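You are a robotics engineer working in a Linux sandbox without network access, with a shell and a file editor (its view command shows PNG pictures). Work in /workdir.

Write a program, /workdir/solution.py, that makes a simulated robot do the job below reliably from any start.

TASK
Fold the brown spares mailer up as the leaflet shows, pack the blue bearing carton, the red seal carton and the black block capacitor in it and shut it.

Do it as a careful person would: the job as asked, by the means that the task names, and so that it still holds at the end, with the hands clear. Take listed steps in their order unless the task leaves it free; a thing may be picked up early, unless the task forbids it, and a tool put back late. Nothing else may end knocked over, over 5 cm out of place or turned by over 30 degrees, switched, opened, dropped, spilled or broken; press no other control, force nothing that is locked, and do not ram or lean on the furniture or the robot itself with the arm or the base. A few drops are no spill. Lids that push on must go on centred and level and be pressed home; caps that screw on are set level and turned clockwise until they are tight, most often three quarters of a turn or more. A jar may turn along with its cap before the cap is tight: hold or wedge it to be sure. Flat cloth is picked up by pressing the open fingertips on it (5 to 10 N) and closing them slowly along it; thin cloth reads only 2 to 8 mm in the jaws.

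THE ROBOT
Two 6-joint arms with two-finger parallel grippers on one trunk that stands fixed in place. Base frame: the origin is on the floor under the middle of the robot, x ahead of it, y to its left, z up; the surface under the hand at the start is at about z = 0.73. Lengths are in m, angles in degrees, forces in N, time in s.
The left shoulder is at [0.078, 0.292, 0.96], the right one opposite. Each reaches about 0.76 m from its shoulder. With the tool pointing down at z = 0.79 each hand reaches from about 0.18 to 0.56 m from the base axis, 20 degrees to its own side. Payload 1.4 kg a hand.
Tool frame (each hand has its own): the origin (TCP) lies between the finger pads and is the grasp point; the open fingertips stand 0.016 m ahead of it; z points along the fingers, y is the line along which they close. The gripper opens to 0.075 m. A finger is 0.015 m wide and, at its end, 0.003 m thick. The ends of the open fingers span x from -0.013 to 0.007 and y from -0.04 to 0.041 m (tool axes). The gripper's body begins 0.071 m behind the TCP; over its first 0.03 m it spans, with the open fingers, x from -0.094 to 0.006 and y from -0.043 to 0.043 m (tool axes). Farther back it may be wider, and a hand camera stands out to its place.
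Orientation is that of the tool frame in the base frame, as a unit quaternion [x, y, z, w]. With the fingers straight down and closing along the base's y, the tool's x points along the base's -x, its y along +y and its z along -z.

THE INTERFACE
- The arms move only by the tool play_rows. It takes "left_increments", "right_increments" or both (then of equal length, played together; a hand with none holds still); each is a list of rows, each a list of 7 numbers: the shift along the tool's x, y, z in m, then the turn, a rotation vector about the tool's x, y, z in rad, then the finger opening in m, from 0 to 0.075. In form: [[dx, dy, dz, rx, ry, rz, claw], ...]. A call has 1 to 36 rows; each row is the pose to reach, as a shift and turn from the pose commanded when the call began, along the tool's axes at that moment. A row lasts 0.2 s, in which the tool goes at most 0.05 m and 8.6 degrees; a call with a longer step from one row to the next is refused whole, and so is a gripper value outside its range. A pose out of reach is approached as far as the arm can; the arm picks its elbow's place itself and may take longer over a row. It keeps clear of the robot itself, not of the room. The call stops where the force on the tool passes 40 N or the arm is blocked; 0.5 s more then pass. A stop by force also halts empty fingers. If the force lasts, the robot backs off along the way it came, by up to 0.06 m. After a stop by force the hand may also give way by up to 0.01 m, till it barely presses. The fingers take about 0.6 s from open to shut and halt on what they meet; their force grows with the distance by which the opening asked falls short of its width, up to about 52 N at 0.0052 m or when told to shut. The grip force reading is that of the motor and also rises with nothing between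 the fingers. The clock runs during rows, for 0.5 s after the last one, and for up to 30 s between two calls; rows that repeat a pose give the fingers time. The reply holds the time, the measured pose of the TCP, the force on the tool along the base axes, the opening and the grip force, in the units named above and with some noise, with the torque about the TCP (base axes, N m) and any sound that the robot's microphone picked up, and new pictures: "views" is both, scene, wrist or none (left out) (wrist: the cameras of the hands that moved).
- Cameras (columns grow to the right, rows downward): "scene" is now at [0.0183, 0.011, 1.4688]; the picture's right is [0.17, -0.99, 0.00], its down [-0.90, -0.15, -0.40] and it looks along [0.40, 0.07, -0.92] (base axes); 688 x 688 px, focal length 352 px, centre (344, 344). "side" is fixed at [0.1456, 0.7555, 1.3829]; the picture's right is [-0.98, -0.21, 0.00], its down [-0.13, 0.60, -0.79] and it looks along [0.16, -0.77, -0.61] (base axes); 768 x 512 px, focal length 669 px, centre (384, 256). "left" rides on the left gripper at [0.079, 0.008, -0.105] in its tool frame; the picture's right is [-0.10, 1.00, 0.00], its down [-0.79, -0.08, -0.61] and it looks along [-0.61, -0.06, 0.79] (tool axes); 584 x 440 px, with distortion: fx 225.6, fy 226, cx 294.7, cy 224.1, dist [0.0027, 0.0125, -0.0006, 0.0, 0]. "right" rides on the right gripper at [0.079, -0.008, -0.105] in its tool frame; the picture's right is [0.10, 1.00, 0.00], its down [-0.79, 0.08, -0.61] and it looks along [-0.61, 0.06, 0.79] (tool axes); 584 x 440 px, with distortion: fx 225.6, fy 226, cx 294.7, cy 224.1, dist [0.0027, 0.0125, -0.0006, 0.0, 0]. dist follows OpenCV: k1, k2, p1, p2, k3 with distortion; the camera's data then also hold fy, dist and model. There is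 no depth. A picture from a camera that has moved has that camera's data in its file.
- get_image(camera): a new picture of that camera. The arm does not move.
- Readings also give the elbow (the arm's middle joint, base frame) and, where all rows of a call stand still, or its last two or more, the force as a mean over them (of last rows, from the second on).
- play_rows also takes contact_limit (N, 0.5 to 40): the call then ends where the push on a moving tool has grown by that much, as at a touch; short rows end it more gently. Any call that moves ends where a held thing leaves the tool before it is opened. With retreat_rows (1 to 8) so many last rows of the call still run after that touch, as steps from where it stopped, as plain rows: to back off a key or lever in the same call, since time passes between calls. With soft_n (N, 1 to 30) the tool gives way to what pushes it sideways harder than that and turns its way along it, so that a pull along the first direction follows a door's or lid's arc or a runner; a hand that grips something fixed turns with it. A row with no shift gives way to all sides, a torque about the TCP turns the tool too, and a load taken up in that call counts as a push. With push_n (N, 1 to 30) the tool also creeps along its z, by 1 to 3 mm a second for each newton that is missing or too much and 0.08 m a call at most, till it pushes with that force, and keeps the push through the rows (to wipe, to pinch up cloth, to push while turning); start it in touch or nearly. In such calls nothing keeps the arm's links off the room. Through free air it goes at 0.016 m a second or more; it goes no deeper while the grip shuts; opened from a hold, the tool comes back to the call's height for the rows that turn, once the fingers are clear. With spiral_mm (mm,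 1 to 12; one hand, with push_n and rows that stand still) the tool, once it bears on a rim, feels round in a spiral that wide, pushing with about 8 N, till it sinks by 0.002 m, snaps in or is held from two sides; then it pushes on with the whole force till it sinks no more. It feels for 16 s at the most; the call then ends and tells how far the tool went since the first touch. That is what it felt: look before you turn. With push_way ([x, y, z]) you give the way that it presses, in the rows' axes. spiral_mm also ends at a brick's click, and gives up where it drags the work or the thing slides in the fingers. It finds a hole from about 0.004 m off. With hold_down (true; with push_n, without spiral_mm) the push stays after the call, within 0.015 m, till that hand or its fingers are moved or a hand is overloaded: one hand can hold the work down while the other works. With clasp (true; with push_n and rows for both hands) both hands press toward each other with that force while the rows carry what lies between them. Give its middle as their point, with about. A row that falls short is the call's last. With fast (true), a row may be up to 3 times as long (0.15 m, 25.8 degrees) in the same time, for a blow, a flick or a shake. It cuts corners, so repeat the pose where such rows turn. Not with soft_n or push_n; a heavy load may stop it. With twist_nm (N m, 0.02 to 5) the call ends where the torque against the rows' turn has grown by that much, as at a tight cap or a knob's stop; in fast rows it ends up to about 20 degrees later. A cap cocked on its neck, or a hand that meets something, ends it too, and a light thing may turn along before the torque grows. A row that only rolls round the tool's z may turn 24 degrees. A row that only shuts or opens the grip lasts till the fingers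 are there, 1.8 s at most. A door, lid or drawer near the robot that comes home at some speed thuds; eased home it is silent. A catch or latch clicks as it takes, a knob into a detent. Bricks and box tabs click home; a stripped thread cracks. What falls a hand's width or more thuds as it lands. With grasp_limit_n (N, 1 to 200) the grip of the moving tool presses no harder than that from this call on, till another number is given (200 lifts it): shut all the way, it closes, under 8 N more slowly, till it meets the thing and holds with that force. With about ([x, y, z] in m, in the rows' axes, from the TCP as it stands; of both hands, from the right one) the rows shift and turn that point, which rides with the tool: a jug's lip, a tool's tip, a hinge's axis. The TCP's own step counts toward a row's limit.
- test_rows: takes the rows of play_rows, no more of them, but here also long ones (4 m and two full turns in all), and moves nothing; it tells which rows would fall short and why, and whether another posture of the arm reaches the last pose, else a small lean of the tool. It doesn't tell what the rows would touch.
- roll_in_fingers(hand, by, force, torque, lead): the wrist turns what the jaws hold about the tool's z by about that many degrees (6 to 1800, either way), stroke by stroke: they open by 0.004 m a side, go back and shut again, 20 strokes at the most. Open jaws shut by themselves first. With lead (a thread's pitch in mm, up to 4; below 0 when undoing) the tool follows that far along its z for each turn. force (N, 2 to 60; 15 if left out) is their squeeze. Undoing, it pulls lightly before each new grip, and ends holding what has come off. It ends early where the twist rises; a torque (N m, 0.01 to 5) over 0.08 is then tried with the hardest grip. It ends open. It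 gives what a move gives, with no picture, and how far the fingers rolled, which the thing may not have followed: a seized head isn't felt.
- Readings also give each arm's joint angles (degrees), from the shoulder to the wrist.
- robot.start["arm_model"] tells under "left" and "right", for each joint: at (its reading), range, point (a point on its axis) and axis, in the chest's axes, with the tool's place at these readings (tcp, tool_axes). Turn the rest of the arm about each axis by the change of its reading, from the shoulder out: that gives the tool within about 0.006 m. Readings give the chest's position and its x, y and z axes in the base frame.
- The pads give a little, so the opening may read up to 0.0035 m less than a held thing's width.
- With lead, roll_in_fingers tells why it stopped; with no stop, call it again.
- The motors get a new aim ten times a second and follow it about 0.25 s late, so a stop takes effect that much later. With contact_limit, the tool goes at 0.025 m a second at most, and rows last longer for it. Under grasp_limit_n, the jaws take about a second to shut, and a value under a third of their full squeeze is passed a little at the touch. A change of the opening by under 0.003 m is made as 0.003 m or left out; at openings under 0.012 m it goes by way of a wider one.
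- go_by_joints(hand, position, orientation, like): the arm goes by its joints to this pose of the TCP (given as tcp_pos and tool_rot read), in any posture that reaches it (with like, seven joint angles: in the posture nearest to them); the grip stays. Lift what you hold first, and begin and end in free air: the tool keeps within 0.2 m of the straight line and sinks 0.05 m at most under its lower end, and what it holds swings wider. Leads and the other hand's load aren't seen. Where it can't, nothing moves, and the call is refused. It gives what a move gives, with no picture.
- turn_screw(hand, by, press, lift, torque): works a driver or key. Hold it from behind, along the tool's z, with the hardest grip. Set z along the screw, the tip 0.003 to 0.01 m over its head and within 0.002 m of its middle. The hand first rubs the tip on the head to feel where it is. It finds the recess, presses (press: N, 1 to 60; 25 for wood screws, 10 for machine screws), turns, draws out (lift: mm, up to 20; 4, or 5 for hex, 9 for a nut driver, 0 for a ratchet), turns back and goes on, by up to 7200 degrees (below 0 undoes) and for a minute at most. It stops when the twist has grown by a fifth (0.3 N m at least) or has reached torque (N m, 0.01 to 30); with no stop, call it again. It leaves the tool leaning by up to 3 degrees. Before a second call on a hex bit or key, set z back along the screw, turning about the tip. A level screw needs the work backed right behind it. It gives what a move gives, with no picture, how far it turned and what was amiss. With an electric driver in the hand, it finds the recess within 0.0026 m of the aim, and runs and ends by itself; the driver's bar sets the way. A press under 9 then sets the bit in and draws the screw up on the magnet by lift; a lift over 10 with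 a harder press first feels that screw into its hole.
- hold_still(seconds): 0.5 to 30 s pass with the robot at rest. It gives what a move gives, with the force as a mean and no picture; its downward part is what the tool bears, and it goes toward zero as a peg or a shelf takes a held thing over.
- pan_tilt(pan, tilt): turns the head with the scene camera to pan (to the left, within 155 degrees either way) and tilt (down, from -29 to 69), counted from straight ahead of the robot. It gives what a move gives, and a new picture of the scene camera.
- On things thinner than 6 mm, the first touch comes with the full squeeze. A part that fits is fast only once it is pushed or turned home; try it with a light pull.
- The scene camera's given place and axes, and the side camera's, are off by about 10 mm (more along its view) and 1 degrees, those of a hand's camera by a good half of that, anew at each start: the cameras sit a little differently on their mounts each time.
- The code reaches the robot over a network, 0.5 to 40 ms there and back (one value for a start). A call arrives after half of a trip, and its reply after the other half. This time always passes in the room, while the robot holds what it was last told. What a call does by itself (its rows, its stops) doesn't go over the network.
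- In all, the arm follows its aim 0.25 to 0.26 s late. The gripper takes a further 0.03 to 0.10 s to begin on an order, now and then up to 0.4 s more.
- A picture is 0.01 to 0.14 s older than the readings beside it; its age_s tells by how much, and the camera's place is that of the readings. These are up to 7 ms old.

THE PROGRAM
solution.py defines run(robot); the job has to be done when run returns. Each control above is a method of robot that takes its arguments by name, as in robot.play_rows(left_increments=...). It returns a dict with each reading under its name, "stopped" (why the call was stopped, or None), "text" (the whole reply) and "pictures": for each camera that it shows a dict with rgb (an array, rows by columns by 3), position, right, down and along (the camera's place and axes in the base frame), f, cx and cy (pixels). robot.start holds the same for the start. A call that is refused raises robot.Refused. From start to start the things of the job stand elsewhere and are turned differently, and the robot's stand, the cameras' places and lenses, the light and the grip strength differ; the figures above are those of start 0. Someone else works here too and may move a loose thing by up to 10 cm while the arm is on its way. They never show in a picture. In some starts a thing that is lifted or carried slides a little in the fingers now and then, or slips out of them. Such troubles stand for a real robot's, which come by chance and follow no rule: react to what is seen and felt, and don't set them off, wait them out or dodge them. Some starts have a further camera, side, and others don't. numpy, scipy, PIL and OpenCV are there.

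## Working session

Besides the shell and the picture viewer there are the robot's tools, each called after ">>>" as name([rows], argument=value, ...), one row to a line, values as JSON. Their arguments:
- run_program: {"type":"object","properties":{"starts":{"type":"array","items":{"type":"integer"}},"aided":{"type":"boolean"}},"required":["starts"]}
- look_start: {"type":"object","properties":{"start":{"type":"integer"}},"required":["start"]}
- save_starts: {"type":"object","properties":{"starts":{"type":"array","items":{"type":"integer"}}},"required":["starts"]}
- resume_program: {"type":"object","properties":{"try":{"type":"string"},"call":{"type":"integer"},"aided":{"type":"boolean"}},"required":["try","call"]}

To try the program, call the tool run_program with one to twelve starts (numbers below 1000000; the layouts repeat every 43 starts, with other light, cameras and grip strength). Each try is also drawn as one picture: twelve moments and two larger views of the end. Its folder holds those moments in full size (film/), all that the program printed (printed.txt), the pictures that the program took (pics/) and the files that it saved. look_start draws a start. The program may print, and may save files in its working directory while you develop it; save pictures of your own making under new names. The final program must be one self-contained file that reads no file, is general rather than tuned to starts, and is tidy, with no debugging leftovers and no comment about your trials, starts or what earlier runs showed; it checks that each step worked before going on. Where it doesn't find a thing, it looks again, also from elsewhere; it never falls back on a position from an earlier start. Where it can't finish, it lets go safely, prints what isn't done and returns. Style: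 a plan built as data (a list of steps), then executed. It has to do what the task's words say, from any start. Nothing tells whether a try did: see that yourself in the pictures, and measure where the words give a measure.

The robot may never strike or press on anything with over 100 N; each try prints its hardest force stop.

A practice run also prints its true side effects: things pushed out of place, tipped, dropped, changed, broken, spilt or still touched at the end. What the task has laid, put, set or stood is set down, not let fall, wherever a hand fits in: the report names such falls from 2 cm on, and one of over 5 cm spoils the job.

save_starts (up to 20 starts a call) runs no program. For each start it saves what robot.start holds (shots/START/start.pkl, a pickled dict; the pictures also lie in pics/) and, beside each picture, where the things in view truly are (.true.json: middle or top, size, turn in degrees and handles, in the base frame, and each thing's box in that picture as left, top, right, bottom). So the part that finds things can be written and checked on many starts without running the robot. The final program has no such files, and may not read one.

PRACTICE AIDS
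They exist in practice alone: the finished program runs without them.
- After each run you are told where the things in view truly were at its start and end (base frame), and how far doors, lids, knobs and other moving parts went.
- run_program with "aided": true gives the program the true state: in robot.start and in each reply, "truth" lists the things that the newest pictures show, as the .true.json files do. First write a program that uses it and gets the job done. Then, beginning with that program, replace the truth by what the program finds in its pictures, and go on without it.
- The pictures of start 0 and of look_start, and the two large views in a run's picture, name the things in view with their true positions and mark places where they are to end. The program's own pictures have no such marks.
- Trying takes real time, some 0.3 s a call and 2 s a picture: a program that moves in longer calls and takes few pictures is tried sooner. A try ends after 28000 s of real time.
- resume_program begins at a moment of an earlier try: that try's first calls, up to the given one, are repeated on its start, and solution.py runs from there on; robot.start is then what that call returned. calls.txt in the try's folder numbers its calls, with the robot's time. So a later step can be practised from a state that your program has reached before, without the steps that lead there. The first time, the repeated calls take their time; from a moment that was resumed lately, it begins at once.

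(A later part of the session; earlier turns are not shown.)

```bash
cd /workdir; ls; wc -l src/*.py; cat build.sh; cat src/f_job.py
```

```text
build.sh
dev
pics
runs
shots
solution.py
src
start0
tools
  264 src/a_geom.py
   82 src/b_model.py
  199 src/c_vision.py
  186 src/d_find.py
  192 src/e_arms.py
  348 src/f_job.py
  491 src/g_fold.py
   63 src/h_plan.py
 1825 total
#!/bin/bash
# build.sh            -> final solution.py
# build.sh dev [file] -> solution.py with the dev hook and an optional settings file
cd /workdir
python - "$@" <<'P'
import sys,glob
s='\n\n'.join(open(f).read().rstrip()+'\n' for f in sorted(glob.glob('src/*.py')))
if len(sys.argv)>1:
    s+=open('dev/hook.py').read()
    for a in sys.argv[2:]: s+='\n'+(open(a).read() if a.endswith('.py') else a)+'\n'
compile(s,'solution.py','exec'); open('solution.py','w').write(s)
P
# ---------------------------------------------------------------- the job

WORK, SWING = on_bench(385, 0, -90), on_bench(310, 0, -90)
MIDDLE = np.array([0, 55.0, 0])
DOWN = axes(-UP, np.array([-1.0, 0, 0]))
OPEN, SLACK, HARD, GENTLE = 75, 24, 200, 9
PACK_TILT, GRIP_TILTS = 30, (30, 15, 0, 38, 45, -15, -30, 52, -40)
OPEN_BOX = {"front": 90, "back": 90, **{(name, side): 90 for name in ("front ear", "back ear", "outer", "top", "inner") for side in SIDES}}
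LOOKOUTS = ((270, 330, 970), (250, 130, 985), (420, 250, 985))
TOUCHES = [(side * x, y) for side in SIDES for x, y in ((193, 0), (125, 0), (55, 0), (60, -83), (60, 83), (55, 170), (45, 240))]
CALIBRATION_POSES = (((150, -40, 150), 0, (0, 0, 0)), ((170, 0, 130), 0, (0, 0, 90)), ((100, -50, 100), 0, (30, 0, 90)),
                     ((130, 40, 110), 0, (52, 25, 0)), ((200, 0, 80), 0, (52, 0, 0)), ((130, 14, 100), 38, (0, 0, 0)),
                     ((70, 50, 130), 0, (70, 0, 90)), ((110, -70, 100), 0, (32, 0, 60)))


def ready(side):
    return placed((270, -270 * side, 930), DOWN)


def aside(side):
    return placed((270, -330 * side, 970), DOWN)


def raised(T, height):
    return shift(z=height) @ T


def walls(frame, angles):
    return [(PANELS[name].solid, frame @ T, 22) for name, T in unfold(angles).items()
            if apply(T, PANELS[name].solid.corners)[:, 2].max() > 10]


def apart(A, B):
    """The distance and the angle between two poses."""
    return norm((A - B)[:3, 3]), norm(turn_of(inv(A) @ B))


class Bench:
    """What is where on the bench, and how to get the blank and the parts into place."""

    def __init__(self, robot):
        self.arms = Arms(robot)
        self.frame, self.angles = WORK, dict.fromkeys(PANELS, 0.0)
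        self.places, self.holds = {}, {}
        self.attempt = 0
        self.plan = whole_bench(5)
        self.top = self.clear = np.zeros(self.plan.shape, bool)

    def at(self, side, point, R, force=None, offset=TIP):
        """A tool pose given in the mailer's frame, pushing with a force."""
        T = self.frame @ placed(point, R, offset)
        return T if force is None else loaded(side, T, self.frame[:3, :3] @ force, offset)

    def go(self, side, *waypoints, **options):
        return self.arms.move({side: waypoints}, **options)

    def settle(self, side, T, opening):
        """Goes to a pose in free air and makes up for what the joints' friction leaves."""
        self.go(side, (T, opening), dwell=1)
        for _ in range(2):
            miss = (T - self.arms.tool(side))[:3, 3]
            if 1.5 < norm(miss) < 12:
                self.go(side, shift(*miss) @ self.arms.aim(side), dwell=1)

    def both(self, path, **options):
        return self.arms.move({side: path(side) for side in SIDES}, **options)

    def close(self, side, limit=HARD):
        """Shuts the fingers till they rest, and returns their opening."""
        for _ in range(5):
            self.go(side, 0, grasp_limit_n=limit, may_stop=True)
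            if self.arms.squeeze(side) > 0.5 * min(limit, 30) or self.arms.opening(side) < 1:
                break
        return self.arms.opening(side)

    def press(self, side, force):
        """Bears down with a force, going by what is felt."""
        for _ in range(3):
            missing = force - self.arms.force(side)[2]
            if abs(missing) > 2.5:
                self.go(side, loaded(side, self.arms.aim(side), -missing * UP), dwell=1, may_stop=True)

    def land(self, side, T, force):
        """Lowers the open hand till it feels the card near T, and bears down there.  Returns the height over T."""
        self.settle(side, raised(T, 4.5), OPEN)
        for _ in range(7):
            self.go(side, raised(self.arms.aim(side), -1.5), speed=20)
            if self.arms.force(side)[2] > 4:
                break
        height = (self.arms.tool(side) - T)[2, 3]
        self.go(side, loaded(side, raised(T, height), -force * UP), speed=40, dwell=1, may_stop=True)
        return height

    def views(self, cameras=(SCENE, *SIDES)):
        return [self.arms.view(camera) for camera in cameras]

    def free(self, side, T, opening, things=()):
        """Whether an arm can take a pose without touching the robot's beam or the things."""
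        if spare(side, T) < 5:
            return False
        points = np.vstack([apply(P, solid.points) for solid, P in arm_solids(side, T, opening)])
        return BEAM.gap(np.eye(4), points) > 15 and all(solid.gap(P, points) > gap for solid, P, gap in things)

    def withdraw(self, side):
        """A hand lets go and backs away."""
        T = self.arms.tool(side)
        self.holds.pop(side, None)
        self.go(side, (T, self.arms.opening(side)), may_stop=True)
        if self.arms.squeeze(side) > 3 or self.arms.opening(side) < 15:
            self.go(side, min(self.arms.opening(side) + 38, OPEN), grasp_limit_n=HARD, may_stop=True)
        if T[2, 3] < BENCH + 170:
            self.go(side, raised(T @ shift(z=-80), 30), speed=100, may_stop=True)
        self.go(side, ready(side), may_stop=True)

    def recover(self):
        for side in SIDES:
            if side not in self.holds:
                self.withdraw(side)

    def let_go(self):
        for side in SIDES:
            self.withdraw(side)

    # ---- looking round

    def find_blank(self):
        self.both(lambda side: [(aside(side), OPEN)], grasp_limit_n=HARD)
        for pan, tilt in ((0, 58), (-20, 55), (20, 55), (0, 45)):
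            self.arms.call("pan_tilt", pan=pan, tilt=tilt)
            self.arms.hues.clear()
            frame = find_blank(self.arms.view(SCENE))
            if frame is not None:
                self.frame = frame
                return
        raise Failed("the blank is not to be seen")

    def calibrate(self):
        """Looks at the blank from many postures, to learn where hands and cameras really are."""
        calibration = self.arms.calibration
        views = self.views()
        for (x, y, z), tilt, lean in CALIBRATION_POSES:
            self.both(lambda side: [WORK @ placed((side * x, y, z), rx(tilt) @ leaning(side, *lean))], dwell=2)
            views += self.views(SIDES)
        self.both(lambda side: [aside(side)], dwell=2)
        views += self.views([SCENE])
        before, after = find_blank(views[0]), find_blank(views[-1])
        expect(before is not None and after is not None, "the blank is not to be seen")
        expect(max(apart(before, after)) < 3, "the blank was moved")
        calibration.frames.append(after)
        earlier = list(calibration.sightings)
        for search in (40, 0):
            calibration.sightings = list(earlier)
            for view in views:
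                view.pose = calibration.camera(view.camera, view.given, view.reading)
                seen_from, fit = sight_blank(view, calibration.frames[-1], search * (view.camera != SCENE))
                if fit.share > 0.45 and fit.support > 25:
                    calibration.add(view, seen_from, fit.covariance)
            misses = calibration.solve()[len(earlier):]
        self.frame = calibration.frames[-1]
        for camera in CAMERAS:
            self.arms.hues[camera] = measure_hues([view for view in views if view.camera == camera], self.frame)
        expect((misses < 2.5).sum() >= 14, "the pictures of the blank do not agree")

    def find_parts(self, parts):
        """Finds parts anywhere on the bench, from other postures if need be.  Returns the last views."""
        for x, y, z in LOOKOUTS:
            self.both(lambda side: [placed((x, -y * side, z), DOWN)], dwell=2)
            views = self.views()
            found = {part: part.search(views) for part in parts}
            self.places.update({part: place for part, (score, place) in found.items() if score > 0.45})
            parts = [part for part in parts if found[part][0] <= 0.45]
            if not parts:
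                return views
        raise Failed(f"the {parts[0].name} is not to be seen")

    def survey(self):
        """Finds the parts and maps the bench top."""
        plan, views = self.plan, self.find_parts(PARTS)
        bare = np.any([(view.benchness(colours) > 0.75) & shown for view in views
                       for colours, shown in [view.plan(plan.grid)]], axis=0)
        bare = cv2.medianBlur(bare.astype(np.uint8), 3)
        _, labels, stats, _ = cv2.connectedComponentsWithStats(cv2.morphologyEx(bare, cv2.MORPH_OPEN, np.ones((3, 3))))
        points = plan.grid[(labels > 0) & (stats[labels, cv2.CC_STAT_AREA] * plan.step ** 2 > 2e4)][:, :2]
        expect(len(points), "the bench is not to be seen")
        ours = plan.mask(footprint(self.frame) + [part.footprint(T) for part, T in self.places.items()], 15)
        self.top = plan.mask([points[ConvexHull(points).vertices]])
        self.clear = self.top & (ours | (bare > 0))

    def span(self):
        """From where to where the bench is clear straight ahead of the robot."""
        ahead, xs = np.abs(self.plan.y[0]) < 140, self.plan.x[:, 0]
        edge = xs[(self.top[:, ahead].mean(1) > 0.5).argmax()]
        return edge, xs[((self.clear[:, ahead].mean(1) < 0.65) & (xs > edge + 300) | (xs == xs[-1])).argmax()]

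    # ---- the parts

    def obstacles(self, but=None):
        """The bodies that stand on the bench, each with its pose and the gap to keep from it."""
        return [(part.solid, T, 7) for part, T in self.places.items() if part is not but] + walls(self.frame, self.angles)

    def grips(self, part, place, any_way=False):
        """The ways in which the part's hand can take it, as a pose in the part's frame and a width, the easiest
        first.  To be packed, it must be taken squarely across its first size with the hand at the packing tilt."""
        side, things = part.side, self.obstacles(part) + ([] if any_way else walls(WORK, OPEN_BOX))
        for askew, tilt in product((0, 12, -12), GRIP_TILTS) if any_way else [(0, PACK_TILT)]:
            grips = [(placed((0, 0, 2.5 + 6.5 * abs(sind(tilt))), rz(yaw + askew) @ rx(tilt) @ leaning(side)), part.size[yaw // 90 % 2])
                     for yaw in range(0, 360, 90 if any_way else part.period)]
            for grip, width in sorted(grips, key=lambda pair: apart(ready(side), place @ pair[0])[1]):
                above = raised(place @ grip, 70)
                way = [place @ grip, above] + [between(above, ready(side), share) for share in (0.3, 0.6)]
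                if all(self.free(side, T, width + SLACK, things) for T in way):
                    yield grip, width

    def handy(self, part, place):
        return next(self.grips(part, place), None) is not None

    def take(self, part, any_way=False):
        """Picks a part up, looking for it from just above.  Returns the grip."""
        side = part.side
        for _ in range(4):
            place = self.places[part]
            grip, width = next(self.grips(part, place, any_way), (None, 0))
            expect(width, f"the {part.name} lies where the hand cannot take it")
            self.go(side, (raised(place @ grip, 70), width + SLACK), dwell=2)
            view = self.arms.view(side)
            score, seen = part.find_near(view, part.find_near(view, place, 130, 4)[1], 8, 1)
            if score < 0.35:
                self.go(side, ready(side))
                self.find_parts([part])
                continue
            turned = wrap(yaw_of(seen) - yaw_of(place), part.period)
            self.places[part] = on_bench(*seen[:2, 3], yaw_of(place) + turned)
            if apart(place, seen)[0] < 15 and abs(turned) < 12:
                break
        else:
            raise Failed(f"the {part.name} is not where it was seen")
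        T = self.places[part] @ grip
        self.settle(side, raised(T, 32), width + SLACK)
        down = self.go(side, raised(self.arms.aim(side), -32), speed=25, contact_limit=6, may_stop=True)
        if not (down or self.arms.tool(side)[2, 3] < T[2, 3] + 4) or not -4 < self.close(side, GENTLE) - width < 4 + 3 * any_way:
            self.go(side, width + SLACK)
            self.go(side, raised(T, 70))
            raise Failed(f"the hand missed the {part.name}")
        return grip

    def carry(self, part, *waypoints, **options):
        opening = self.arms.opening(part.side)
        done = self.go(part.side, *waypoints, may_stop=True, laden=True, **options)
        expect(done and self.arms.opening(part.side) > opening - 7, f"the {part.name} slipped out")

    def room(self, part):
        """Where on the bench a part is out of the way of all that happens to the blank."""
        plan, frames = self.plan, self.drag_path() + [on_bench(x, 0, -90) for x in (310, 350, 385)]
        swept = [shape for frame in frames for shape in footprint(frame)] + [np.array(oblong(345, 445, -320, 320))]
        return ~plan.mask(swept, 50) & (-part.side * plan.y > 205) & (np.hypot(plan.x - 60, plan.y + 300 * part.side) < 560)

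    def ways_aside(self, part, grip):
        """Places where a part is in nobody's way and handy for packing, the best first, each with the way there."""
        side, plan, start = part.side, self.plan, self.places[part]
        others = plan.mask([other.footprint(T) for other, T in self.places.items() if other is not part])
        crowding = np.maximum(60 - plan.distance(~self.clear), 0) * 2 + np.maximum(80 - plan.distance(others), 0) * 2
        cost = (np.hypot(plan.x - start[0, 3], plan.y - start[1, 3]) * 0.1 + crowding + 2 * plan.distance(self.room(part))
                + np.maximum(np.abs(np.hypot(plan.x - 60, plan.y + 300 * side) - 410) - 110, 0))
        for i, turned in product(np.argsort(cost, axis=None)[:900:6], (0, 45, -45, 90, -90)):
            x, y = plan.x.flat[i], plan.y.flat[i]
            place = on_bench(x, y, atan2d(y + 300 * side, x - 60) - atan2d(*-grip[1::-1, 0]) + turned)
            way = [raised(between(start, place, share) @ grip, 35) for share in np.linspace(0, 1, 5)]
            if (self.free(side, place @ grip, OPEN, self.obstacles(part)) and self.handy(part, place)
                    and all(self.free(side, T, OPEN) for T in way[:0:-1])):
                yield place, way

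    def move_aside(self, part):
        """Puts a part where it is in nobody's way and handy for packing, unless it lies so already."""
        side = part.side
        if self.plan.read(self.plan.distance(self.room(part)), self.places[part][:3, 3]) < 12 and self.handy(part, self.places[part]):
            return
        grip = self.take(part, any_way=True)
        place, way = next(self.ways_aside(part, grip), (self.places[part], []))
        self.carry(part, *way, raised(place @ grip, 10), speed=120)
        self.places[part] = place
        self.go(side, place @ grip, speed=25, contact_limit=4, may_stop=True)
        self.go(side, self.arms.opening(side) + SLACK)
        self.go(side, raised(place @ grip, 70), ready(side))
        expect(way, f"there is no room for the {part.name}")

    # ---- squaring the blank

    def goal(self):
        return on_bench(np.clip(self.span()[0] + 75, 365, 410), 0, -90)

    def drag_path(self):
        """Poses of the blank on its way to where it is folded, short of what stands behind it."""
        start, goal = (T @ shift(*MIDDLE) for T in (self.frame, self.goal()))
        distance, angle = apart(start, goal)
        path = [between(start, goal, share) @ shift(*-MIDDLE) for share in np.linspace(0, 1, 2 + int(max(distance / 25, angle / 9)))]
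        limit = max(self.span()[1] - 15, *(np.vstack(footprint(T))[:, 0].max() for T in (path[0], path[-1])))
        return [shift(x=min(0, limit - np.vstack(footprint(T))[:, 0].max())) @ T for T in path]

    def drag_ways(self, side, path):
        """For each place where a hand may press on the blank, its poses for as far as it can follow the path."""
        things = self.obstacles()
        for point in TOUCHES:
            way = (placed(p, WORK[:3, :3] @ rx(np.interp(p[0], (350, 620), (0, 35))) @ leaning(side, 20))
                   for p in (apply(T, (*point, CARD)) for T in path))
            yield list(takewhile(lambda T: self.free(side, T, 0, things), way))

    def best_drag(self, path):
        """The ways of both hands that get the blank farthest along its path."""
        def abreast(poses):
            return poses[0][1, 3] - poses[1][1, 3] > 130

        pairs = (list(takewhile(abreast, zip(*ways))) for ways in product(*(self.drag_ways(side, path) for side in SIDES)))
        best = max(pairs, key=lambda pair: len(pair) and len(pair) - abs(apart(*pair[0])[0] - 270) / 150)
        expect(len(best) > 1, "the hands cannot drag the blank")
        return dict(zip(SIDES, zip(*best)))

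    def drag(self, ways):
        """Both hands press on the blank and take it along, correcting their lag and their push at each waypoint."""
        def onward(side, a, b):
            A, B = ways[side][a], ways[side][b]
            catch_up = shift(*np.clip(0.7 * (A - self.arms.tool(side))[:2, 3], -12, 12))
            return [loaded(side, catch_up @ B @ inv(A) @ self.arms.aim(side), 0.8 * (self.arms.force(side)[2] - 8) * UP)]

        self.both(lambda side: [(raised(ways[side][0], 60), 0), raised(ways[side][0], 10)])
        self.both(lambda side: [ways[side][0]], speed=30)
        stops = [0, 0, *range(len(ways[LEFT])), -1, -1]
        for a, b in zip(stops, stops[1:]):
            self.both(lambda side: onward(side, a, b), speed=80)
        self.both(lambda side: [self.arms.tool(side), raised(self.arms.tool(side), 60)], speed=80)

    def find_flat(self):
        """Finds the flat blank anew."""
        views = self.views()
        frame = find_blank(views[0])
        expect(frame is not None, "the blank is not to be seen")
        fit = EdgeFit(views, lambda v: (frame @ nudge((v[0], v[1], 0, 0, 0, v[2])), self.angles), (10, 10, 3), (8, 5, 4, 4))
        self.frame = fit.frame

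    def square_blank(self):
        """Drags the blank with the fingertips to the middle of the bench, its lid away from the robot."""
        for slack in (1, 1, 1, 1, 1.25, 1.5, 1.75, 2):
            self.both(lambda side: [aside(side)], dwell=1)
            self.find_flat()
            distance, angle = apart(self.frame, self.goal())
            if distance < 12 * slack and angle < 4 * slack:
                return
            self.drag(self.best_drag(self.drag_path()))
        raise Failed("the blank does not stay where it is dragged")
```

```bash
cd /workdir; cat src/d_find.py; cat src/h_plan.py
```

```text
# ---------------------------------------------------------------- finding things on the bench

class Plan:
    """A level grid over the bench: rows go along x, columns along y."""

    def __init__(self, xs, ys, step, height=0.0):
        self.step, self.origin = step, np.array([xs[0], ys[0]])
        self.x, self.y = np.meshgrid(np.arange(*xs, step), np.arange(*ys, step), indexing="ij")
        self.grid, self.shape = np.stack([self.x, self.y, np.full(self.x.shape, BENCH + height)], -1), self.x.shape

    def cells(self, points):
        return (np.asarray(points)[..., :2] - self.origin) / self.step

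    def mask(self, polygons, grown=0):
        mask = np.zeros(self.shape, np.uint8)
        for polygon in polygons:
            cv2.fillConvexPoly(mask, np.round(self.cells(polygon)[:, ::-1] * 16).astype(np.int32), 1, shift=4)
        return self.distance(mask) <= grown

    def distance(self, mask):
        return np.minimum(cv2.distanceTransform((mask == 0).astype(np.uint8), cv2.DIST_L2, 5), 1e4) * self.step

    def read(self, image, points):
        cells = np.clip(np.round(self.cells(points)).astype(int), 0, np.array(self.shape) - 1)
        return image[cells[..., 0], cells[..., 1]]

    def match(self, thing, ground, shown, polygons, ring):
        """How much the inside of a shape looks like the thing and a ring round it like the ground."""
        half = (np.abs(np.vstack(polygons)[:, :2]).max() + ring) // self.step + 1
        stamp = Plan(*[(-half * self.step, (half + 0.5) * self.step)] * 2, self.step)
        inside = stamp.mask(polygons)

        def mean(like, kernel):
            kernel = (kernel / kernel.sum()).astype(np.float32)
            total, weight = (cv2.filter2D(image.astype(np.float32), -1, kernel, borderType=cv2.BORDER_CONSTANT)
                             for image in (like * shown, shown))
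            return total / np.maximum(weight, 0.75)

        return mean(thing, inside) + mean(ground, stamp.mask(polygons, ring) & ~inside) - 1

    def best(self, thing, ground, shown, shape_at, yaws, ring, allowed=True):
        """The score and pose of the best match of a shape that may be turned by any of the yaws."""
        found = []
        for yaw in yaws:
            scores = np.where(allowed, self.match(thing, ground, shown, shape_at(yaw), ring), -1)
            found.append((scores.max(), on_bench(self.x.flat[scores.argmax()], self.y.flat[scores.argmax()], yaw)))
        return max(found, key=lambda pair: pair[0])


def whole_bench(step, height=0.0):
    return Plan((40, 860), (-620, 640), step, height)


def footprint(frame):
    return [apply(frame, np.pad(panel.outline, ((0, 0), (0, 1)))) for panel in PANELS.values()]


def shadow(solid, T, view, height=0):
    """The outline that a body has for a camera, in a plane at a height over the bench."""
    eye, corners = view.pose[:3, 3], apply(T, solid.corners)
    flat = (eye + (corners - eye) * ((BENCH + height - eye[2]) / (corners[:, 2:] - eye[2])))[:, :2]
    return flat[ConvexHull(flat).vertices]


def greenest(hues):
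    """The middle of the greenest cluster of hues, which is the bench's."""
    return np.median(hues[np.abs(hues[:, 0] - np.percentile(hues[:, 0], 18)) < 0.09], axis=0)


def guess_hues(view):
    """The hues of bench and card, roughly, before it is known where the blank lies."""
    colours, shown = view.plan(Plan((330, 600), (-320, 450), 6).grid)
    bench = greenest(hue(colours[shown] if shown.sum() > 50 else colours.reshape(-1, 3)))
    return bench, bench + (0.35, 0.16)


def measure_hues(views, frame):
    """The hues of bench and card in views of a flat blank whose place is known."""
    plan = Plan(*[(c - 300, c + 300) for c in frame[:2, 3]], 6)
    outside = plan.distance(plan.mask(footprint(frame)))
    inside = plan.distance(outside > 0) > 10
    looks = [view.plan(plan.grid) for view in views]
    around, card = (np.vstack([hue(colours[shown & where]) for colours, shown in looks])
                    for where in ((outside > 15) & (outside < 70), inside))
    return greenest(around), np.median(card, axis=0)


def find_blank(view):
    """Where the flat blank lies, or None."""
    plan = whole_bench(5, CARD)
    colours, shown = view.plan(plan.grid)
    like = view.cardness(colours)
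    _, frame = plan.best(like, 1 - like, shown, lambda yaw: footprint(pose(rz(yaw))), range(-180, 180, 5), 25)
    camera, fit = sight_blank(view, frame)
    if fit.share < 0.4 or fit.support < 30:
        return None
    return on_bench(*fit.frame[:2, 3], yaw_of(fit.frame))


def follow(view, frame, angles):
    """Where the mailer is by its silhouette, if that is clearly not where it was."""
    plan = whole_bench(5)
    colours, shown = view.plan(plan.grid)
    like = view.cardness(colours)

    def best(near, radius, turns):
        def shapes(yaw):
            return [shadow(PANELS[name].solid, on_bench(*near[:2, 3], yaw) @ P, view) - near[:2, 3] for name, P in unfold(angles).items()]

        within = np.hypot(plan.x - near[0, 3], plan.y - near[1, 3]) <= radius
        return plan.best(like, 1 - like, shown, shapes, yaw_of(near) + np.array(turns), 20, within)

    score, seen = best(best(frame, 150, range(-48, 49, 8))[1], 25, range(-8, 9, 2))
    return seen if score > max(best(frame, 8, (-3, 0, 3))[0] + 0.06, 0.6) else frame


def sight_blank(view, frame, search=0):
    """The camera pose from which a flat blank at `frame` would look as it does in the view."""
    camera, outline = view.pose, Outline(view, frame, {})
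    if search and len(outline.owner):
        moves = np.mgrid[-search:search + 1:4, -search:search + 1:4].reshape(2, -1).T
        inside, outside = (view.cardness(view.colours(outline.pixels + way * outline.normals + moves[:, None])) for way in (-6, 6))
        right, down = np.degrees(moves[(inside - outside).mean(1).argmax()] / view.focal) * 0.8
        camera = camera @ nudge((0, 0, 0, down, -right, 0))
    fit = EdgeFit([view], lambda v: (view.pose @ inv(camera @ nudge(v)) @ frame, {}), (12, 12, 12, 3, 3, 3),
                  (20, 16, 12, 8, 5, 4, 3) if search else (8, 5, 4, 3, 3))
    return camera @ nudge(fit.v), fit


class Part:
    """One of the things to pack: its size (it is held across the first), where it goes into the box and where it
    comes to lie there, clear of the lid's wings."""

    def __init__(self, name, side, size, slots, lean, likeness):
        self.name, self.side, self.size, self.slots, self.lean, self.likeness = name, side, size, slots, lean, likeness
        self.solid = Solid(block((-size[0] / 2, size[0] / 2), (-size[1] / 2, size[1] / 2), (0, size[2])))
        self.period = 90 if size[0] == size[1] else 180

    def footprint(self, frame):
        return apply(frame, self.solid.corners[[0, 2, 6, 4]])

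    def match(self, view, plan, around, yaws, allowed):
        colours, shown = view.plan(plan.grid)
        like = self.likeness(*np.moveaxis(hue(colours) - view.bench, -1, 0))
        ground = np.maximum(view.benchness(colours), 0.7 * np.maximum(view.cardness(colours), 1 - like))
        return plan.best(like, ground, shown, lambda yaw: [shadow(self.solid, around @ pose(rz(yaw)), view, self.size[2]) - around[:2, 3]],
                         yaws, 9, allowed)

    def find_near(self, view, frame, radius, step):
        """The score and pose of the part within a radius of where it is thought to be."""
        x, y = frame[:2, 3]
        half = radius + 60
        plan = Plan((x - half, x + half), (y - half, y + half), step, self.size[2])
        near = np.hypot(plan.x - x, plan.y - y) <= radius
        return self.match(view, plan, on_bench(x, y, 0), np.arange(0, self.period, 2.5 * step), near)

    def find(self, view):
        """The score and pose of the part anywhere within its hand's reach."""
        plan = whole_bench(4, self.size[2] / 2)
        within = norm((plan.grid - shoulder(self.side))[..., :2], axis=-1) < 730
        _, frame = self.match(view, plan, on_bench(*view.pose[:2, 3], 0), range(0, self.period, 30), within)
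        return self.find_near(view, frame, 14, 2)

    def search(self, views):
        """The score and pose of the part, where the views have their say on each other's best guesses."""
        guesses = [self.find(view)[1] for view in views]
        checks = [[self.find_near(view, guess, 14, 2) for view in views] for guess in guesses]
        return max(max(checks, key=lambda check: sum(max(score, 0) ** 2 for score, _ in check)), key=lambda pair: pair[0])


def greyness(red, blue):
    return rise(-np.hypot(red - 0.15, blue + 0.17), -0.17, -0.09)


def blueness(red, blue):
    return np.maximum(rise(-blue, 0.25, 0.38), 0.3 * greyness(red, blue))


def redness(red, blue):
    return np.maximum(rise(red, 0.25, 0.4) * rise(0.1 * red - blue, 0, 0.1), 0.3 * greyness(red, blue))


BLUE = Part("blue bearing carton", LEFT, (44, 44, 17), (-42, -42), 7, blueness)
RED = Part("red seal carton", LEFT, (38, 38, 20), (8, 8), 0, redness)
BLACK = Part("black block capacitor", RIGHT, (32, 48, 19), (53, 45), -10, greyness)
PARTS = (BLUE, RED, BLACK)
# ---------------------------------------------------------------- the plan

TRIES = 4
PLAN = [
    ("find the blank", Job.find_blank),
    ("learn the hands' and cameras' errors", Job.calibrate),
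    ("find the parts", Job.survey),
    *((f"move the {part.name} aside", Job.move_aside, part) for part in PARTS),
    ("square the blank", Job.square_blank),
    ("raise the front wall", Job.raise_front),
    ("hold the front wall", Job.take_front, LEFT),
    ("raise the back wall", Job.crease_back),
    ("fold the right back ear", Job.fold_back_ear, RIGHT),
    ("fold the right front ear", Job.fold_front_ear, RIGHT),
    ("change hands", Job.take_front, RIGHT),
    ("fold the left back ear", Job.fold_back_ear, LEFT),
    ("fold the left front ear", Job.fold_front_ear, LEFT),
    ("join the left ears", Job.join_ears, LEFT),
    ("roll the right side wall", Job.roll_side, RIGHT),
    ("roll the left side wall", Job.roll_side, LEFT),
    ("let the box go", Job.let_wall, LEFT),
    *((f"pack the {part.name}", Job.pack, part) for part in PARTS),
    ("hold the lid", Job.clamp_lid, LEFT),
    ("fold the tuck flap", Job.fold_tuck, RIGHT),
    ("fold the right wing", Job.fold_wing, RIGHT),
    ("let the lid go", Job.unclamp_lid, LEFT),
    ("fold the left wing", Job.fold_wing, LEFT),
    ("crease the lid", Job.crease_lid),
    ("shut the lid", Job.shut, LEFT),
]
BACK_TO = {"crease the lid": "hold the lid"}


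def succeeds(job, name, action, *arguments):
    try:
        action(job, *arguments)
    except (Failed, ValueError) as failure:
        print(f"{name}: {failure}")
        return False
    return True


def execute(job, number=0):
    """Goes through the plan, trying again where a step fails.  Returns the names of the steps not done."""
    names, failures = [step[0] for step in PLAN], Counter()
    while number < len(PLAN):
        name = names[number]
        job.attempt = failures[name]
        if succeeds(job, *PLAN[number]):
            number += 1
            continue
        failures[name] += 1
        if failures[name] == TRIES:
            succeeds(job, "let go", Job.let_go)
            break
        succeeds(job, "back off", Job.recover)
        number = names.index(BACK_TO.get(name, name))
    return names[number:]


def run(robot):
    undone = execute(Job(robot))
    print("Not done: " + "; ".join(undone) if undone else "The mailer is folded, packed and shut.")
```

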